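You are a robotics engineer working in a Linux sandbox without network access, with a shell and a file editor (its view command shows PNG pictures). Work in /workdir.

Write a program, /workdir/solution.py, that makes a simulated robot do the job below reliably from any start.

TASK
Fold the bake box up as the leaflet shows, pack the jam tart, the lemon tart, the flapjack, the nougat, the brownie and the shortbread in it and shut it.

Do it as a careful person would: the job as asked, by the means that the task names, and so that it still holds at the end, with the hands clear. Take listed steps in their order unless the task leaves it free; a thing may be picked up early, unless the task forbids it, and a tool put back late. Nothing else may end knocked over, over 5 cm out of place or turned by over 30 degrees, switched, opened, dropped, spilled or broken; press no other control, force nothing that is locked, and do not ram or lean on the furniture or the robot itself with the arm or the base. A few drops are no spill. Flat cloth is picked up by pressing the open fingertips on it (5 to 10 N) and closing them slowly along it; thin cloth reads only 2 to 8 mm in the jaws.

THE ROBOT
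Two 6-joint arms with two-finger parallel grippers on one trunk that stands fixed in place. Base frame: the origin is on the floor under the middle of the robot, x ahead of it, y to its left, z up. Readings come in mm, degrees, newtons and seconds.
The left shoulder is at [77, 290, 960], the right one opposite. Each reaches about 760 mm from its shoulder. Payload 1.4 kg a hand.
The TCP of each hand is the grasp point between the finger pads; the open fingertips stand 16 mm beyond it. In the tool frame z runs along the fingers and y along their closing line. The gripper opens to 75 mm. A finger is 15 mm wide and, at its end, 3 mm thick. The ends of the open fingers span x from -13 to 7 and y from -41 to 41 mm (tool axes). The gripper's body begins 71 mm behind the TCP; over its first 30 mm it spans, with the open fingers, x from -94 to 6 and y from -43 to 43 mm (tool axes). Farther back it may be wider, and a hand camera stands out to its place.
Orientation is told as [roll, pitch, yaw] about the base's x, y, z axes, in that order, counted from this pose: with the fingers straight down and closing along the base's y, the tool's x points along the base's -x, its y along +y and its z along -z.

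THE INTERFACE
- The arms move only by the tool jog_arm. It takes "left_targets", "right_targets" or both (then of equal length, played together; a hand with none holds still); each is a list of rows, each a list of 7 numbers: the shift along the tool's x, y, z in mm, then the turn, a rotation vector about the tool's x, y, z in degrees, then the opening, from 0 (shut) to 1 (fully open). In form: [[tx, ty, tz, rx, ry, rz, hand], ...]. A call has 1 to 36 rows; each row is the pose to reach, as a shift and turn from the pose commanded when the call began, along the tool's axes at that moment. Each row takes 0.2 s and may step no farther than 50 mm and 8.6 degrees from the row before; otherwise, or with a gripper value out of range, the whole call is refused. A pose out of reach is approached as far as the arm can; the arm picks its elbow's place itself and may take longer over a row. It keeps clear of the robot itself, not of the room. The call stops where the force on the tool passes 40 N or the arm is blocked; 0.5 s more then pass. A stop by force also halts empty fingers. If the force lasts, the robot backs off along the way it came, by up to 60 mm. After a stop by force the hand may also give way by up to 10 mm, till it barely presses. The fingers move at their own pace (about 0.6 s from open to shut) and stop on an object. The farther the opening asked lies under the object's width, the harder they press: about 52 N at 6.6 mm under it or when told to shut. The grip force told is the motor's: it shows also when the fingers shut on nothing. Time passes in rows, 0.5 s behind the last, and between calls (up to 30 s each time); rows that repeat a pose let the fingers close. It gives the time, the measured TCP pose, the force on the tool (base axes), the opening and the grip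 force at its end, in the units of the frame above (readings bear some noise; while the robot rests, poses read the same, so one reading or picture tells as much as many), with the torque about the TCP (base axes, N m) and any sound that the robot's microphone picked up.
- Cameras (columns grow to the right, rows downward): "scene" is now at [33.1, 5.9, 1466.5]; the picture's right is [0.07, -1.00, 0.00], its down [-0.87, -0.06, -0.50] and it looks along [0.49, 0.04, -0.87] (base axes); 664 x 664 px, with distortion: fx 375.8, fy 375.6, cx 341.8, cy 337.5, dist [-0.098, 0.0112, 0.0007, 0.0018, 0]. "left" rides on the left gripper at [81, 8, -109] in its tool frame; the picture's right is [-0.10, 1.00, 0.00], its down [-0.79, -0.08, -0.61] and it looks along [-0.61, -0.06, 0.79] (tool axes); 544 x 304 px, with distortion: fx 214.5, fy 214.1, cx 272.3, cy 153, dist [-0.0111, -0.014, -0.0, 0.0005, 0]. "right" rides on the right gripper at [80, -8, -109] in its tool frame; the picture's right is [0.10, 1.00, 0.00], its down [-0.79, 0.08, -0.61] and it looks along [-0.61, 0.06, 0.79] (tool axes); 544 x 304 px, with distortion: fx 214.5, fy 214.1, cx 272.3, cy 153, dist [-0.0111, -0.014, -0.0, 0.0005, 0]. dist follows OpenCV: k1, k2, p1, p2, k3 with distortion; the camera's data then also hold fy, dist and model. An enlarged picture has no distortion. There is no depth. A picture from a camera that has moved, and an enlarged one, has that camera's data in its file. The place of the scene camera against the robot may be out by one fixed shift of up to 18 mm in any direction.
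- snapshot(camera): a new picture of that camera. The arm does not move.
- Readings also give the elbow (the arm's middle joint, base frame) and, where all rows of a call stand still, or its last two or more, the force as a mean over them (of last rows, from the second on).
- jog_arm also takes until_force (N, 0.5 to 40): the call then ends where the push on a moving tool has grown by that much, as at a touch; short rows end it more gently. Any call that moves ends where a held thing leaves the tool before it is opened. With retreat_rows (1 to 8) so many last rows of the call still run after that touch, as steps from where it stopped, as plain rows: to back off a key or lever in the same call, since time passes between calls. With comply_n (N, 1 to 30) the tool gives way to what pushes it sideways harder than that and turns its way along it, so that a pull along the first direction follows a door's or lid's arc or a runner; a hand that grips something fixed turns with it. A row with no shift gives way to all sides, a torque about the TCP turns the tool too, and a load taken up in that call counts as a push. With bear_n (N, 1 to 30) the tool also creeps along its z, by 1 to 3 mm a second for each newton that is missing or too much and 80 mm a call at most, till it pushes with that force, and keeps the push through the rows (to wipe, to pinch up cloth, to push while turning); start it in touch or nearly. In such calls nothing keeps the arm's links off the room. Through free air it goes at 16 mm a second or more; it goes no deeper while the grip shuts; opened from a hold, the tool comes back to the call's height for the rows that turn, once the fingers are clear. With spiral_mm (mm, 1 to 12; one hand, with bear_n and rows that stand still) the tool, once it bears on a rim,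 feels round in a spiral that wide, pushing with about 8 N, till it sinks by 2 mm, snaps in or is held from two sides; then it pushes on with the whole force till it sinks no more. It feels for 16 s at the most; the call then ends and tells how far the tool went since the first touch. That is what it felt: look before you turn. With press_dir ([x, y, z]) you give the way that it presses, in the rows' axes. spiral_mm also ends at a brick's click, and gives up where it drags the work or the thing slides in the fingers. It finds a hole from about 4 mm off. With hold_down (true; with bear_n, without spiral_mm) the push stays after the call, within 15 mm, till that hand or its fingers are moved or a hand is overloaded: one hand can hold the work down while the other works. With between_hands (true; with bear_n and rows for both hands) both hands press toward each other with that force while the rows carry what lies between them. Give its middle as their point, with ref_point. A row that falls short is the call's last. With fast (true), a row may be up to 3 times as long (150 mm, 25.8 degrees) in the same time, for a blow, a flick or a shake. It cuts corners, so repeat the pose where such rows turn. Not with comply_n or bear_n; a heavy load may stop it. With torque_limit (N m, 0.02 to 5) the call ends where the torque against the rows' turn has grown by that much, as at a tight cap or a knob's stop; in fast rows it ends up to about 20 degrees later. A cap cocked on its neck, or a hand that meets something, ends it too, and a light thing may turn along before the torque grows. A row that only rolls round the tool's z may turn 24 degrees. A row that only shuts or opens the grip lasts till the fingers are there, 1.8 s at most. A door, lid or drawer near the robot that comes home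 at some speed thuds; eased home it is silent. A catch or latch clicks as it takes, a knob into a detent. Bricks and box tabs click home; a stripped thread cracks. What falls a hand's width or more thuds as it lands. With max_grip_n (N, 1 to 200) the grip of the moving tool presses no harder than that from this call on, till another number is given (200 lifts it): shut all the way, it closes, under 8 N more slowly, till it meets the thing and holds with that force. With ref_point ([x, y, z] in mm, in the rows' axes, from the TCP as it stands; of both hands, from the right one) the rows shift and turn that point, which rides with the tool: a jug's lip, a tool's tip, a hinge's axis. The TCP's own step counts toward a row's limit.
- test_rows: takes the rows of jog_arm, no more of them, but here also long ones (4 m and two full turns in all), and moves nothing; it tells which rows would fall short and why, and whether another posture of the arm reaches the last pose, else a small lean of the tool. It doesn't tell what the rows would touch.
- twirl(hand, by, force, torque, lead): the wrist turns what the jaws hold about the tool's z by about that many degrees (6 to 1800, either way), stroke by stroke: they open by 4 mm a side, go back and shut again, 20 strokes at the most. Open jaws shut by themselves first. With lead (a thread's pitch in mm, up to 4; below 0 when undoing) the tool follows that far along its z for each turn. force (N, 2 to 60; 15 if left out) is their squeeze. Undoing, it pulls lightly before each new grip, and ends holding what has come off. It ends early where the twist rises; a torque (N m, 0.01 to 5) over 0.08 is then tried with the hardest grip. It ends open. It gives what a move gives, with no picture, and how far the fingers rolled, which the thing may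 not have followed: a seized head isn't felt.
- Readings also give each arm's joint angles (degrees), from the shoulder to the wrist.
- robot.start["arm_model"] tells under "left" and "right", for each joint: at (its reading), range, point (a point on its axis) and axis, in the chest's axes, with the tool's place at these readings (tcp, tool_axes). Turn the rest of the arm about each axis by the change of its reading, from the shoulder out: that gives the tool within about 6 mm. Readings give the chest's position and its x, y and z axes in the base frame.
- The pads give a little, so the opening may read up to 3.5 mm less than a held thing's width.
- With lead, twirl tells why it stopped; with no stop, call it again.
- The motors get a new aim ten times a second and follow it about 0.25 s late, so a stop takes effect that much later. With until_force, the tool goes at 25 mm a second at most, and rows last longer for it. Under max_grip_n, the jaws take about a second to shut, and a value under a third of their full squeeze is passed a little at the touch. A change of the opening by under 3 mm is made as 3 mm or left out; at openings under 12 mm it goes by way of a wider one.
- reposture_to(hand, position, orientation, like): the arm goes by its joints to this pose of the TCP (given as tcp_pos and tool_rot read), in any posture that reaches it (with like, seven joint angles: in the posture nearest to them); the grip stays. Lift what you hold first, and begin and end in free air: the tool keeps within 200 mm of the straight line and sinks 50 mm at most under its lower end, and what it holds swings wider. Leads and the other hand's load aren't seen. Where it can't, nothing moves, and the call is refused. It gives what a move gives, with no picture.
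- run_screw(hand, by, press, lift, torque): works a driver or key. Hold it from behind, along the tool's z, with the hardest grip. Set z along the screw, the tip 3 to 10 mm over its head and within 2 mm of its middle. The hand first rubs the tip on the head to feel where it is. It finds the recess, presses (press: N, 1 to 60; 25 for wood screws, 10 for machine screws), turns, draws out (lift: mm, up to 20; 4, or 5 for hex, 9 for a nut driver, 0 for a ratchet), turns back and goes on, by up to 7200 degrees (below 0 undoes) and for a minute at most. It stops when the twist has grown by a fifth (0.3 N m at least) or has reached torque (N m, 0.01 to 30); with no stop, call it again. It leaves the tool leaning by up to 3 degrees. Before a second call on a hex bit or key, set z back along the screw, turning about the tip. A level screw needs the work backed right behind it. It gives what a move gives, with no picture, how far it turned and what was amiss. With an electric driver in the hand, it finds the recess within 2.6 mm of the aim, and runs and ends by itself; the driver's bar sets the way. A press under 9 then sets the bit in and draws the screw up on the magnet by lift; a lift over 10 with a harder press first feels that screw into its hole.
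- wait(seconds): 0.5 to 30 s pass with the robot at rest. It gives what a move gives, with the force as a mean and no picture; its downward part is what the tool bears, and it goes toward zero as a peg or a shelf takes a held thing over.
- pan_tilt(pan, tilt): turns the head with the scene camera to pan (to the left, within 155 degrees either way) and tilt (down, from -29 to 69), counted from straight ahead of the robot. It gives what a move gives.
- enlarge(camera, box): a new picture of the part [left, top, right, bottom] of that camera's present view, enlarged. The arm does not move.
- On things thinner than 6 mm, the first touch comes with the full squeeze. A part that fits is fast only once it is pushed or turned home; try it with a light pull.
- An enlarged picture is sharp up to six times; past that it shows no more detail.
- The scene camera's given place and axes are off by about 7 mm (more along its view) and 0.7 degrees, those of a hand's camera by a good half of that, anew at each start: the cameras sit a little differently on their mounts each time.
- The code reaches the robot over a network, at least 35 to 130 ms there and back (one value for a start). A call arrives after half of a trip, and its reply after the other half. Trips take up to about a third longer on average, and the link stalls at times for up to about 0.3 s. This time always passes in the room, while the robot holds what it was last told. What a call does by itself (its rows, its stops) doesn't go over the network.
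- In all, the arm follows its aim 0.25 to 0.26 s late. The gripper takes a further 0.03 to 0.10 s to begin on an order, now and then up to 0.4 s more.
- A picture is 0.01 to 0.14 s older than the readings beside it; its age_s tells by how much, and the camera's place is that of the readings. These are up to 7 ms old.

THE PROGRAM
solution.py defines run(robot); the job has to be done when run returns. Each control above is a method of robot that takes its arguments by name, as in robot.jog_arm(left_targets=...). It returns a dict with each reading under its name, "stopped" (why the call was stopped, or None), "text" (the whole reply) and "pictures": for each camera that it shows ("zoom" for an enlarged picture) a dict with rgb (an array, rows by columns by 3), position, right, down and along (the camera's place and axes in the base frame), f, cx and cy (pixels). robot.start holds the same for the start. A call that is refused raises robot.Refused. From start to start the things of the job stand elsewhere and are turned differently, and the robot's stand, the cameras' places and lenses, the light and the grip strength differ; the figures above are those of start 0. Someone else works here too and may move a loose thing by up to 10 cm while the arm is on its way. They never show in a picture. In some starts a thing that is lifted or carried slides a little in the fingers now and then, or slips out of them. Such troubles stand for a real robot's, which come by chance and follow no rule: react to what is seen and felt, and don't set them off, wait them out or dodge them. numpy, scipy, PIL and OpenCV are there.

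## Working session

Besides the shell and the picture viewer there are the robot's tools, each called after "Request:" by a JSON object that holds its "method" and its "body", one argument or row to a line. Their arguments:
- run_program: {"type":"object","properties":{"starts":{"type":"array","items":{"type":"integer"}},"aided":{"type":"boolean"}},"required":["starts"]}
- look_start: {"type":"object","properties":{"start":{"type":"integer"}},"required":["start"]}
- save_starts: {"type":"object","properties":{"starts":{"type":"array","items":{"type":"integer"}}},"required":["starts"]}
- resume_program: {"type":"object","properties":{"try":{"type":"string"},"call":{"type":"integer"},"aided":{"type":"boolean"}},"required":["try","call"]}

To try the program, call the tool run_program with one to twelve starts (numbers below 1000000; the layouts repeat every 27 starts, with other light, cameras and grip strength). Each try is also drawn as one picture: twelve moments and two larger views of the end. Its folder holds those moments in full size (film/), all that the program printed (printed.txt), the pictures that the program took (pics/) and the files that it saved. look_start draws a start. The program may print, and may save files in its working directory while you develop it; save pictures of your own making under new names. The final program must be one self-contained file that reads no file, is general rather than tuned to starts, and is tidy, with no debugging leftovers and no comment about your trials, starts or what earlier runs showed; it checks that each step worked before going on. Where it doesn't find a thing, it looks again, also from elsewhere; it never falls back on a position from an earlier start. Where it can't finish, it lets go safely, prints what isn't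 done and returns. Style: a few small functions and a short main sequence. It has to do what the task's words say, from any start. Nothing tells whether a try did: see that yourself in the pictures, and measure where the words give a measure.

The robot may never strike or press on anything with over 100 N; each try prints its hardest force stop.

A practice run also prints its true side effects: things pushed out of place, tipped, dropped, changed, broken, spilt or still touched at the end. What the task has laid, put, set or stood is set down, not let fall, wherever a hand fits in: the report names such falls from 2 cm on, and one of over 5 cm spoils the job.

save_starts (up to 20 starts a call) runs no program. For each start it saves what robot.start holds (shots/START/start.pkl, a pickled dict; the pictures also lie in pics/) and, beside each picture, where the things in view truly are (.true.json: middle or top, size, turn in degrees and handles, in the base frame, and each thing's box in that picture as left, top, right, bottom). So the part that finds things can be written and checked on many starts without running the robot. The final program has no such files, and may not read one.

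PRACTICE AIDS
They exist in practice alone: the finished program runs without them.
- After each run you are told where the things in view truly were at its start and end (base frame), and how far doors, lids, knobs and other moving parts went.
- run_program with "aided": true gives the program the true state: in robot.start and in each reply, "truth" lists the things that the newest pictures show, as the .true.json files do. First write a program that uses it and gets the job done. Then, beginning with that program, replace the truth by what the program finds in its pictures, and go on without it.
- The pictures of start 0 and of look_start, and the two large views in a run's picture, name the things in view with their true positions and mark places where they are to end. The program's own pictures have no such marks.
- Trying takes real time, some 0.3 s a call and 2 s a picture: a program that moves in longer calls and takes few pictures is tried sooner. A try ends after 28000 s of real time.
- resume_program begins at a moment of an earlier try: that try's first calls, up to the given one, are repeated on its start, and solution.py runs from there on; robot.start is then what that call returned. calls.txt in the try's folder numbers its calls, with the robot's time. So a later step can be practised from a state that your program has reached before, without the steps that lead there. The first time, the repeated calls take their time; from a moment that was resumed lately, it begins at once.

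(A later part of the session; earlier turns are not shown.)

View /workdir/my/v.jpg

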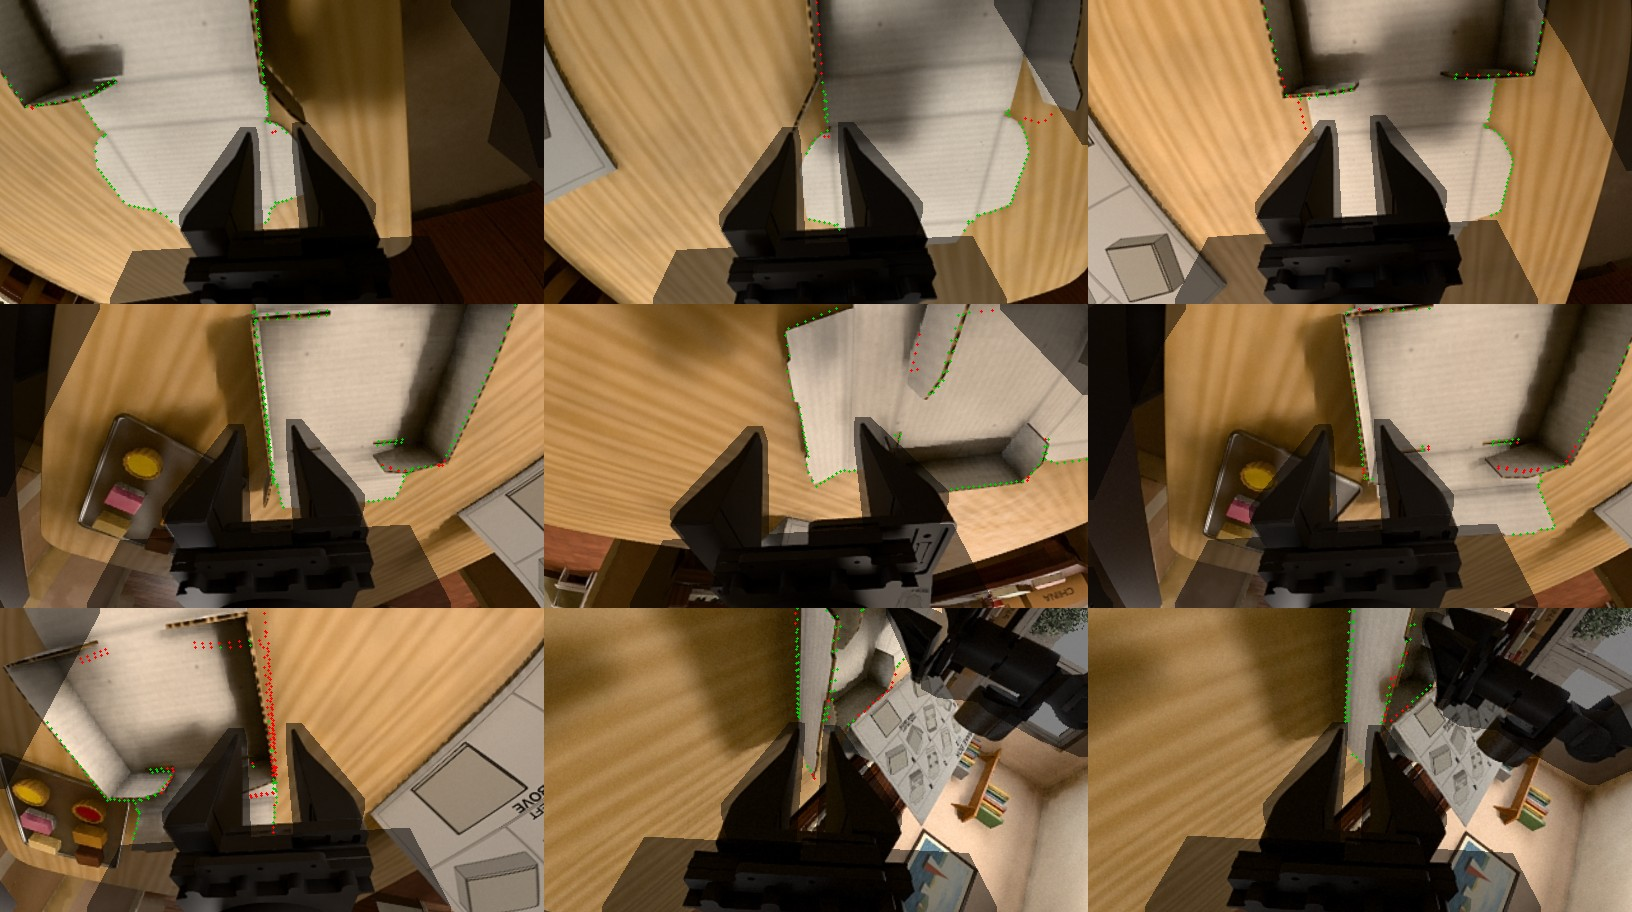

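```bash
cd /workdir && ls && wc -l src/*.py && cat mk.sh lg.sh dev.py solution.py
```

```text
__pycache__
core.py
dev.py
lg.sh
lib.py
mk.sh
mont.py
my
pics
runs
shots
solution.py
src
start0
vis.py
  283 src/a_arm.py
   89 src/b_box.py
  247 src/c_see.py
   59 src/c_seefood.py
  107 src/c_view.py
  161 src/d_plan.py
  221 src/e_fold.py
  101 src/f_pack.py
   99 src/g_shut.py
  198 src/h_job.py
 1565 total
#!/bin/bash
cd /workdir; cat src/[a-y]_*.py > core.py
#!/bin/bash
# lg.sh run start from-pattern count
awk -v p="$3" '$0~p{f=1} f' runs/$(printf %03d $1)_start$2/log.txt | sed -e 's/array//; s/np.float64//g; s/[()'"'"',]//g; s/  */ /g; s/ | *$//; s/\[ /[/g' | cut -c1-${5:-130} | head -${4:-60}
import os; os.environ['OMP_NUM_THREADS']=os.environ['OPENBLAS_NUM_THREADS']='1'
import core
from core import *
import pickle
cv2.setNumThreads(1)
np.set_printoptions(precision=1, suppress=True, linewidth=200)
def truth(r): return {t['name']: t for t in r.get('truth', [])}
def tangles(r): return {n[9:]: t['now'] for n, t in truth(r).items() if 'now' in t}
SHORT={n:''.join(w[0] for w in n.split()).upper() for n in PANELS}; SHORT['lid']='LID'
class D: job=None; last={}; place=None; n=0; angles={}; true=None; food={}; log=None; calls=0
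def out(*a): print(*a,file=D.log,flush=True)
def note(tag,h=None):
    A=D.job.arms; an=D.angles
    ch=' '.join('%s %.0f'%(SHORT[n],a) for n,a in an.items() if abs(a-D.last.get(n,0))>1.5)
    D.last.update({n:a for n,a in an.items() if abs(a-D.last.get(n,0))>1.5})
    pl=''
    if D.true is not None and (D.place is None or np.abs(D.true-D.place).max()>1.5): D.place=D.true; pl=str(D.true.round().astype(int))
    out('%3.0f #%d'%(A.reply['time_s'],D.calls),tag,'|',ch,pl,'' if h is None else 'g %.1f f %.0f'%(A.gap(h),A.reply[h+'_finger_force']))
def slim(x):
    if not isinstance(x,View): return x
    return dict(picture=dict(x.picture),eye=x.eye,axes=x.axes,mask=np.packbits(np.isnan(x.white)),tool=(x.in_tool.eye,x.in_tool.axes) if hasattr(x,'in_tool') else None)
def fat(x):
    if not (isinstance(x,dict) and 'picture' in x): return x
    v=View(x['picture']); v.eye,v.axes=x['eye'],x['axes']; v.white[np.unpackbits(x['mask'])[:v.white.size].reshape(v.white.shape)>0]=np.nan
    if x['tool']: v.in_tool=copy.copy(v); v.in_tool.eye,v.in_tool.axes=x['tool']
    return v
def load(f):
    d=pickle.load(open(f,'rb')); d['args']=[fat(x) for x in d['args']]; return d
def keep(kind,*args):
    A=D.job.arms
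    pickle.dump(dict(args=[slim(x) for x in args],true=D.true,angles=dict(D.angles),food=dict(D.food),zero=dict(A.zero),q={h:A.joints(h)-A.zero[h] for h in HANDS}),open('%03d_%s.pkl'%(D.n,kind),'wb'))
    if kind in('look','survey'):
        view,_,seen,box,pose,names=args
        note('  %s%d %.2f %s z%.1f t%.1f %s'%(kind,D.n,agreement(seen,box),(box.place-(0 if D.true is None else D.true[:3])).round().astype(int),0 if pose is None else (seen.eye+seen.axes.T@view.axes@(pose.point-view.eye)-pose.point)[2],np.linalg.norm(spin_of(seen.axes.T@view.axes)),' '.join('%s=%.0f'%(SHORT[n],box.bend(n)) for n in names)))
    if kind=='food':
        note('  food%d '%D.n+' '.join('%s%s'%(n[:2],np.r_[s[:2]-D.food[n][:2],0 if 'tart' in n else (s[3]-D.food[n][3]+90)%180-90].round().astype(int) if n in D.food else s.astype(int)) for n,s in args[1].items()))
    D.n+=1
core.note=note; core.keep=keep
def hear(r):
    D.angles.update(tangles(r)); t=truth(r); b=t.get('bake box')
    if b: D.true=np.array([*b['centre'][:2],b['yaw'],b['tilt']])
    D.food.update({n:np.array([*x['centre'],x['yaw']]) for n,x in t.items() if n in FOOD})
    for l in r.get('text','').split('\n'):
        if any(w in l for w in ('sound','hear','click','thud')): out('   ',l[:150])
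    return r
def listen(robot):
    for name in ('jog_arm','snapshot','wait','enlarge','reposture_to','pan_tilt'):
        def wrapped(f=getattr(robot,name),**kw):
            D.calls+=1; return hear(f(**kw))
        setattr(robot,name,wrapped)
def begin(robot):
    D.log=open('log.txt','w'); listen(robot); hear(robot.start)
    if 'left_tcp_pos' not in robot.start: robot.start=robot.wait(seconds=.5)
    job=D.job=Job(robot); core.zoom=zoom
    return job
def zoom(job,tag=''): job.cameras.scene(np.vstack([job.box.at(u,v,h) for u in(-130,130) for v in(-140,140) for h in(0,150)])); note('  '+tag)
def run(robot):
    job=begin(robot); core.Job=lambda r:job
    import traceback
    try: core.run(robot)
    except Exception: out(traceback.format_exc()); raise
    note('END %s'%{SHORT[n]:round(a) for n,a in D.angles.items()})
import sys; sys.path.insert(0,'/workdir')
import dev
def run(robot): dev.run(robot)
```

```bash
cd /workdir && cat src/a_arm.py src/b_box.py
```

```text
import contextlib
import copy
import itertools
import math
import re
from typing import NamedTuple

import cv2
import numpy as np
from scipy.ndimage import gaussian_filter, map_coordinates
from scipy.optimize import least_squares
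from scipy.spatial import ConvexHull
from scipy.spatial.distance import cdist
from scipy.spatial.transform import Rotation

# Lengths are in mm, angles in degrees, forces in newtons.
HANDS = ('left', 'right')
SHOULDER = {'left': np.array([60, 300, 960.0]), 'right': np.array([60, -300, 960.0])}
LIMITS = np.array([[-140, -88, 24, -88, -88, -118], [140, 118, 175, 88, 88, 118]])
STIFFNESS = np.array([80, 80, 80, 10, 10, 10]) * 1000.0
LEVERS = np.array([400, 400, 350, 220, 170, 60])
FRICTION = np.array([0.17, 0.45, 0.4, 0.3, 0.27, 0.25])
DOWN = np.diag([-1.0, 1.0, -1.0])
X, Y, UP = np.eye(3)
TIP = np.array([-2, 0, 15.5])
TABLE, CARD = 740.0, 2.8


class Trouble(Exception):
    """A step cannot go on."""


def other(hand):
    return HANDS[hand == 'left']


def unit(v):
    return v / np.linalg.norm(v, axis=-1, keepdims=True)


def turn(axis, angle):
    """The rotation matrices about an axis, for one angle or an array of them."""
    x, y, z = axis
    K = np.array([[0, -z, y], [z, 0, -x], [-y, x, 0]]) / np.sqrt(x * x + y * y + z * z)
    a = np.radians(angle)[..., None, None]
    return np.eye(3) + np.sin(a) * K + (1 - np.cos(a)) * (K @ K)


def spun(vector):
    return Rotation.from_rotvec(vector, degrees=True).as_matrix()


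def spin_of(R):
    return Rotation.from_matrix(R).as_rotvec(degrees=True)


def polar(a, b, angle):
    return a * np.cos(np.radians(angle)) + b * np.sin(np.radians(angle))


def aim(azimuth, tilt, roll):
    """The fingers point down, lean by tilt toward azimuth, and are rolled about themselves."""
    return turn(UP, azimuth) @ turn(-Y, tilt) @ turn(UP, roll) @ DOWN


def chain(hand, q):
    """The joints' places and axes, the TCP and the tool's axes at these joint angles."""
    p, R, points, axes = SHOULDER[hand], np.eye(3), [], []
    for axis, angle, link in zip((UP, Y, Y, Y, UP, X), q - [0, 0, 90, 0, 0, 0],
                                 ((20, 0, 0), (0, 0, 264), (245, 0, 60), (74, 0, 0), (0, 0, 0), (166.3, 0, -44))):
        points.append(p)
        axes.append(R @ axis)
        R = R @ turn(axis, angle)
        p = p + R @ link
    return np.array(points), np.array(axes), p, R @ turn(Y, 90)


def forward(hand, q):
    return chain(hand, q)[2:]


def inverse(hand, p, R):
    """The joint angles of tool poses, and how many degrees each pose keeps from the nearest limit."""
    w = p - 166.3 * R[..., 2] - 44 * R[..., 0] - SHOULDER[hand]
    azimuth = np.degrees(np.arctan2(w[..., 1], w[..., 0]))
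    R = turn(UP, -azimuth) @ R
    yaw = np.degrees(np.arcsin(np.clip(R[..., 1, 2], -1, 1)))
    pitch = np.arctan2(-R[..., 0, 2], -R[..., 2, 2]) + np.pi / 2
    r, h = np.hypot(w[..., 0], w[..., 1]) - 20 - 74 * np.cos(pitch), w[..., 2] + 74 * np.sin(pitch)
    d, a, b = np.hypot(r, h), 264.0, 252.2
    shoulder = 90 - np.degrees(np.arctan2(h, r) + np.arccos(np.clip((a * a + d * d - b * b) / (2 * a * d), -1, 1)))
    elbow = 193.76 - np.degrees(np.arccos(np.clip((a * a + b * b - d * d) / (2 * a * b), -1, 1)))
    pitch = np.degrees(pitch)
    M = np.swapaxes(turn(Y, pitch) @ turn(UP, yaw) @ turn(Y, 90), -1, -2) @ R
    roll = np.degrees(np.arctan2(M[..., 1, 0], M[..., 0, 0]))
    q = np.stack([azimuth, shoulder, elbow, pitch - shoulder - elbow + 90, yaw, roll], -1)
    return q, np.minimum(np.minimum(q - LIMITS[0], LIMITS[1] - q).min(-1), a + b - d)


class Pose:
    """A hand's true pose and opening, with the force that it is to exert at a point."""

    def __init__(self, point, R, gap, force=(0, 0, 0), tool_point=TIP):
        self.point, self.R, self.gap, self.force = np.array(point, float), R, gap, np.array(force, float)
        self.p, self.extra = self.point - R @ tool_point, np.zeros(6)

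    def shifted(self, by, gap=None):
        return Pose(self.p + self.R @ TIP + by, self.R, self.gap if gap is None else gap)

    def finger(self, sign):
        return self.p + self.R @ (TIP + sign * self.gap / 2 * Y)

    def hull(self):
        """Points all over the hand and its camera."""
        return (HAND + self.gap / 2 * np.outer(FINGER_SIDE, Y)) @ self.R.T + self.p


def hand_shape():
    """Points on the shut hand in the tool's axes, and the way each goes as it opens."""
    points = []
    for z, x0, thick in ((15.5, -8, 3.5), (5, -15, 5), (-5, -22, 7), (-17, -31, 10), (-30, -42, 14), (-42, -52, 19), (-55, -68, 25)):
        points += [(x, s * y, z, s) for x in np.linspace(x0, 5, 2 - x0 // 20) for s in (-1, 1) for y in (0, thick)]
    points += [(x, y, z, 0) for x in np.linspace(-94, 6, 5) for y in np.linspace(-55, 55, 5) for z in (-72, -100)]
    points += [(-44 + 32 * np.cos(a), 32 * np.sin(a), z, 0) for a in np.arange(6) * np.pi / 3 for z in (-130, -160, -190)]
    points += [(88 + x, y, -118 + z, 0) for x in (-17, 17) for y in (-22, 22) for z in (-17, 17)]
    points += [(x, 0, -149 + 0.3 * x, 0) for x in (10, 40)]
    return np.array(points)[:, :3], np.array(points)[:, 3]


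HAND, FINGER_SIDE = hand_shape()
CORNERS = np.array([*itertools.product((-94, 6), (-55, 55), (-72, -100)), *itertools.product([105], (-22, 22), (-101, -135)), TIP])


def arm_balls(hand, poses):
    """Balls (x, y, z, radius) that cover the arm and its hand in these poses."""
    balls = []
    for pose in poses:
        joints = chain(hand, inverse(hand, pose.p, pose.R)[0])[0]
        line = np.vstack([np.linspace(joints[1], joints[2], 5), np.linspace(joints[2], joints[3], 6), joints[4]])
        balls += [np.c_[line, np.full(len(line), 60)], np.c_[pose.hull(), np.full(len(HAND), 3)]]
    return np.vstack(balls)


def arm_parts(hand, pose):
    """Groups of points whose outlines cover the arm in a picture."""
    hull, joints = pose.hull(), chain(hand, inverse(hand, pose.p, pose.R)[0])[0]
    ball = 62 * np.vstack([np.eye(3), -np.eye(3), unit(np.array(list(itertools.product((-1, 1), repeat=3))))])
    links = [np.vstack([a + ball, b + ball]) for a, b in zip(joints[1:4], joints[2:5])]
    return [hull[FINGER_SIDE == 1], hull[FINGER_SIDE == -1], hull[(FINGER_SIDE == 0) & (HAND[:, 0] < 8)], hull[HAND[:, 0] > 8]] + links


def clearance(a, b):
    return (cdist(a[:, :3], b[:, :3]) - a[:, 3:] - b[:, 3]).min()


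def leeway(hand, p, R):
    """How far tool poses keep from the joints' limits and from the board that the arms stand on."""
    x, z = (R[..., k, :] @ CORNERS.T + p[..., k, None] for k in (0, 2))
    return np.minimum(inverse(hand, p, R)[1], 0.8 * np.maximum(x - 182, z - 888).min(-1))


def reach(hand, poses):
    return leeway(hand, np.array([x.p for x in poses]), np.array([x.R for x in poses])).min()


def in_steps(stations, step):
    """The rows (place, axes, opening) that lead from the first station through the others, slowly near the table."""
    rows = []
    for (p0, R0, g0), (p1, R1, g1) in zip(stations, stations[1:]):
        spin, most = spin_of(R0.T @ R1), min(step, 14 if min(p0[2], p1[2]) < TABLE + 70 else 45)
        n = int(max(np.linalg.norm(p1 - p0) / most, np.linalg.norm(spin) / min(8, step))) + 1
        rows += [(p0 + t * (p1 - p0), R0 @ spun(t * spin), g0 + t * (g1 - g0)) for t in np.arange(1, n + 1) / n]
    return rows


class Arms:
    """Moves the hands by true poses: it allows for the joints' zero errors and for their give under load."""

    def __init__(self, robot):
        self.robot, self.reply = robot, robot.start
        self.zero = {h: np.zeros(6) for h in HANDS}
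        self.usual_zero, self.laden = dict(self.zero), False
        self.lose_track()

    def lose_track(self):
        """At the start and after a stop, only the readings tell what the arms were last told."""
        self.told = {h: (*self.read(h), self.gap(h)) for h in HANDS}
        self.trail = {h: self.joints(h) - self.zero[h] for h in HANDS}
        self.unsure = set(HANDS)

    def read(self, hand):
        R = Rotation.from_euler('xyz', self.reply[hand + '_tool_rot'], degrees=True).as_matrix() @ DOWN
        return np.array(self.reply[hand + '_tcp_pos'], float), R

    def gap(self, hand):
        return self.reply[hand + '_finger_gap']

    def joints(self, hand):
        return inverse(hand, *self.read(hand))[0] + self.zero[hand]

    def pose(self, hand):
        p, R = forward(hand, self.joints(hand))
        return Pose(p + R @ TIP, R, self.gap(hand))

    def command(self, hand, pose):
        q = inverse(hand, pose.p, pose.R)[0]
        points, axes = chain(hand, q)[:2]
        give = np.degrees(np.cross(axes, pose.point - points) @ pose.force / STIFFNESS)
        q = q - self.zero[hand]
        self.trail[hand] = np.clip(self.trail[hand], q - FRICTION, q + FRICTION)
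        return (*forward(hand, np.clip(2 * q - self.trail[hand] + give + pose.extra, *LIMITS)), pose.gap)

    def move(self, hand, way, step=30.0, **options):
        """Goes through these poses, by at most step mm in a row. Card that slips from between the fingers does not end it."""
        rows = [self.command(hand, pose) for pose in way]
        while rows:
            rows = in_steps([self.told[hand]] + rows, step)
            count, (p0, R0, _) = math.ceil(len(rows) / math.ceil(len(rows) / 36)), self.told[hand]
            targets = [[*map(float, R0.T @ (p - p0)), *map(float, spin_of(R0.T @ R)), float(np.clip(g / 75, 0, 1))] for p, R, g in rows[:count]]
            due = self.reply['time_s'] + 0.2 * count
            self.reply = self.robot.jog_arm(**{hand + '_targets': targets}, **options)
            self.told[hand], stop = rows[count - 1], self.reply['stopped']
            if stop or self.reply['time_s'] < due:
                self.lose_track()
                note('STOP ' + ' '.join(l for l in self.reply['text'].split('\n') if 'row' in l or 'reach' in l)[:90], hand)
                if self.laden or 'left the tool' not in (stop or ''):
                    raise Trouble(f"the {hand} arm was stopped: {stop or 'its way is out of reach'}")
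                count = int(re.search(r'row (\d+)', stop + f' row {count}')[1])
                self.anchor(hand)
            rows = rows[count:]

    def follow(self, hand, way, most=8.0, extra=np.zeros(6), **options):
        """Goes pose by pose, and makes up for what the soft joints lag with up to so much more force."""
        for pose in way:
            pose.extra = extra
            self.move(hand, [pose], 14, **options)
            extra = extra + 0.8 * (inverse(hand, pose.p, pose.R)[0] - self.joints(hand))
            extra = extra / max(1, np.abs(np.radians(extra) * STIFFNESS / LEVERS).max() / most)
        return extra

    def way_to(self, hand, goal, height):
        """The poses that lead up, across by the joints, and down to the goal."""
        def raised(pose, most=np.inf):
            high = pose.shifted(np.clip(TABLE + height - pose.point[2], 0, most) * UP)
            home = unit((SHOULDER[hand] - high.p) * [1, 1, 0])
            for _ in range(15):
                if inverse(hand, high.p, high.R)[0][2] < LIMITS[0, 2] + 3:
                    high = high.shifted(8 * home)
            return high
        here = self.pose(hand).shifted(0 * UP, self.told[hand][2])
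        start, end = (inverse(hand, pose.p, pose.R)[0] for pose in (raised(here), raised(goal)))
        across = [forward(hand, q) for q in np.linspace(start, end, int(np.abs(start - end).max() / 7) + 2)]
        return [raised(here, 60), raised(here)] + [raised(Pose(p + R @ TIP, R, goal.gap)) for p, R in across[1:]] + [raised(goal, 60), goal]

    def travel(self, hand, goal, height=130):
        """Goes to the goal over the top of things, and slowly where it is low."""
        way, idle = self.way_to(hand, goal, height), arm_balls(other(hand), [self.pose(other(hand))])
        room = [clearance(arm_balls(hand, [pose]), idle) for pose in way]
        if min(room) < min(12, room[0] - 3):
            raise Trouble(f'the other arm is in the way of the {hand} one')
        self.move(hand, way, 45)

    def park(self, *hands):
        for hand in hands:
            if np.linalg.norm(self.pose(hand).p - PARKED[hand].p) > 30:
                self.travel(hand, PARKED[hand])
            if hand in self.unsure:
                self.anchor(hand)
            self.zero[hand] = self.usual_zero[hand]

    def anchor(self, hand):
        """Rows count from the pose last commanded, which only an absolute move makes known."""
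        p, R = self.told[hand][:2]
        self.reply = self.robot.reposture_to(hand=hand, position=p.tolist(), like=list(self.reply[hand + '_joint angles']),
                                             orientation=Rotation.from_matrix(R @ DOWN).as_euler('xyz', degrees=True).tolist())
        self.unsure.discard(hand)

    def wait(self, seconds):
        self.reply = self.robot.wait(seconds=seconds)


PARKED = {'left': Pose([230, 470, 975], aim(20, 0, 0), 75), 'right': Pose([230, -400, 975], aim(-15, 0, 0), 75)}


def mirrored(points):
    return points + [(-u, v) for u, v in points[::-1]]


def die_line():
    """The panels of the flat blank (u to its right, v toward its lid): parent, point on the crease, way out, outline."""
    panels = {
        'base': (None, (0, 0), (0, 0), mirrored([(91.5, -76.5), (91.5, 76.5)])),
        'front wall': ('base', (0, -76.5), (0, -1), mirrored([(91.5, -123.7), (91.5, -76.5)])),
        'wall top': ('front wall', (0, -123.7), (0, -1), mirrored([(87.5, -130.4), (87.5, -123.7)])),
        'inner wall': ('wall top', (0, -130.4), (0, -1),
                       mirrored([(32, -174.3), (35, -177.5), (64, -177.5), (67, -174.3), (85, -174.3), (87.5, -130.4)])),
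        'back wall': ('base', (0, 76.5), (0, 1), mirrored([(91.5, 76.5), (91.5, 123.7)])),
        'lid': ('back wall', (0, 123.7), (0, 1), mirrored([(88, 123.7), (88, 267)])),
        'lid flap': ('lid', (0, 267), (0, 1), mirrored([(81, 267), (72, 305)]))}
    for side, s in (('left', -1), ('right', 1)):
        for name, parent, at, out, outline in (
                ('side', 'base', (91.5, 0), (1, 0), [(91.5, -73.3), (138.7, -73.3), (138.7, 73.3), (91.5, 73.3)]),
                ('front ear', side + ' side', (115.7, -73.3), (0, -1),
                 [(94.5, -132), (126, -132), (137, -111), (137, -73.3), (94.5, -73.3)]),
                ('back ear', side + ' side', (115.7, 73.3), (0, 1),
                 [(94.5, 73.3), (137, 73.3), (137, 107), (127, 126.5), (94.5, 126.5)]),
                ('lid wing', 'lid', (88, 195), (1, 0),
                 [(88, 128), (95, 130), (103, 135), (115, 151), (126, 172), (126, 245), (88, 260)])):
            panels[side + ' ' + name] = (parent, (s * at[0], at[1]), (s * out[0], out[1]), [(s * u, v) for u, v in outline[::s]])
    return {name: (parent, np.array([*at, 0.0]), np.array([*out, 0.0]), np.array(outline, float))
            for name, (parent, at, out, outline) in panels.items()}


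PANELS = die_line()
SIDES, EARS, WINGS = ([name for name in PANELS if name.endswith(kind)] for kind in ('side', 'ear', 'wing'))


class Box:
    """The blank's place (x, y, yaw) on the table and the angle of each crease."""

    def __init__(self, place, angles=None):
        self.place = np.array(place, float)
        self.angles = {name: 0.0 for name in PANELS} | (angles or {})

    def but(self, angles=None, place=None):
        return Box(self.place if place is None else place, self.angles | (angles or {}))

    def frame(self, name):
        parent, at, out, _ = PANELS[name]
        if parent is None:
            return turn(UP, self.place[2]), np.array([*self.place[:2], TABLE + CARD / 2])
        R, t = self.frame(parent)
        fold = turn((out[1], -out[0], 0), self.angles[name])
        return R @ fold, t + R @ (at - fold @ at)

    def at(self, u, v, height=0.0):
        """The point so high over the table at these coordinates of the base."""
        R, t = self.frame('base')
        return t + R @ [u, v, height - CARD / 2]

    def crease(self, name):
        """A crease's middle, the way its flap points when unfolded, and the way it folds."""
        parent, at, out, _ = PANELS[name]
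        R, t = self.frame(parent)
        return t + R @ at, R @ out, R[:, 2]

    def bend(self, name):
        """A flap's angle; the two creases of the wall top count as one."""
        return self.angles[name] + (self.angles['inner wall'] if name == 'wall top' else 0)

    def balls(self, without=()):
        """Small balls along all edges that stand up from the table."""
        points = [[0, 0, 0]]
        for name in PANELS.keys() - set(without):
            R, t = self.frame(name)
            points += [p for p in rim(name, 10) @ R.T + t if p[2] > TABLE + 10]
        return np.c_[points, np.full(len(points), 1.5)]

    def footprint(self, names=PANELS):
        """Points along the panels' edges."""
        return np.vstack([rim(name, 40) @ self.frame(name)[0].T + self.frame(name)[1] for name in names])


def rim(name, step):
    corners = np.c_[PANELS[name][3], np.zeros(len(PANELS[name][3]))]
    return np.vstack([np.linspace(a, b, 1 + int(np.linalg.norm(a - b) / step), endpoint=False)
                      for a, b in zip(corners, np.roll(corners, 1, 0))])


def family(name):
    """A panel and all that hangs on it."""
    return [name] + [n for child in PANELS if PANELS[child][0] == name for n in family(child)]
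```

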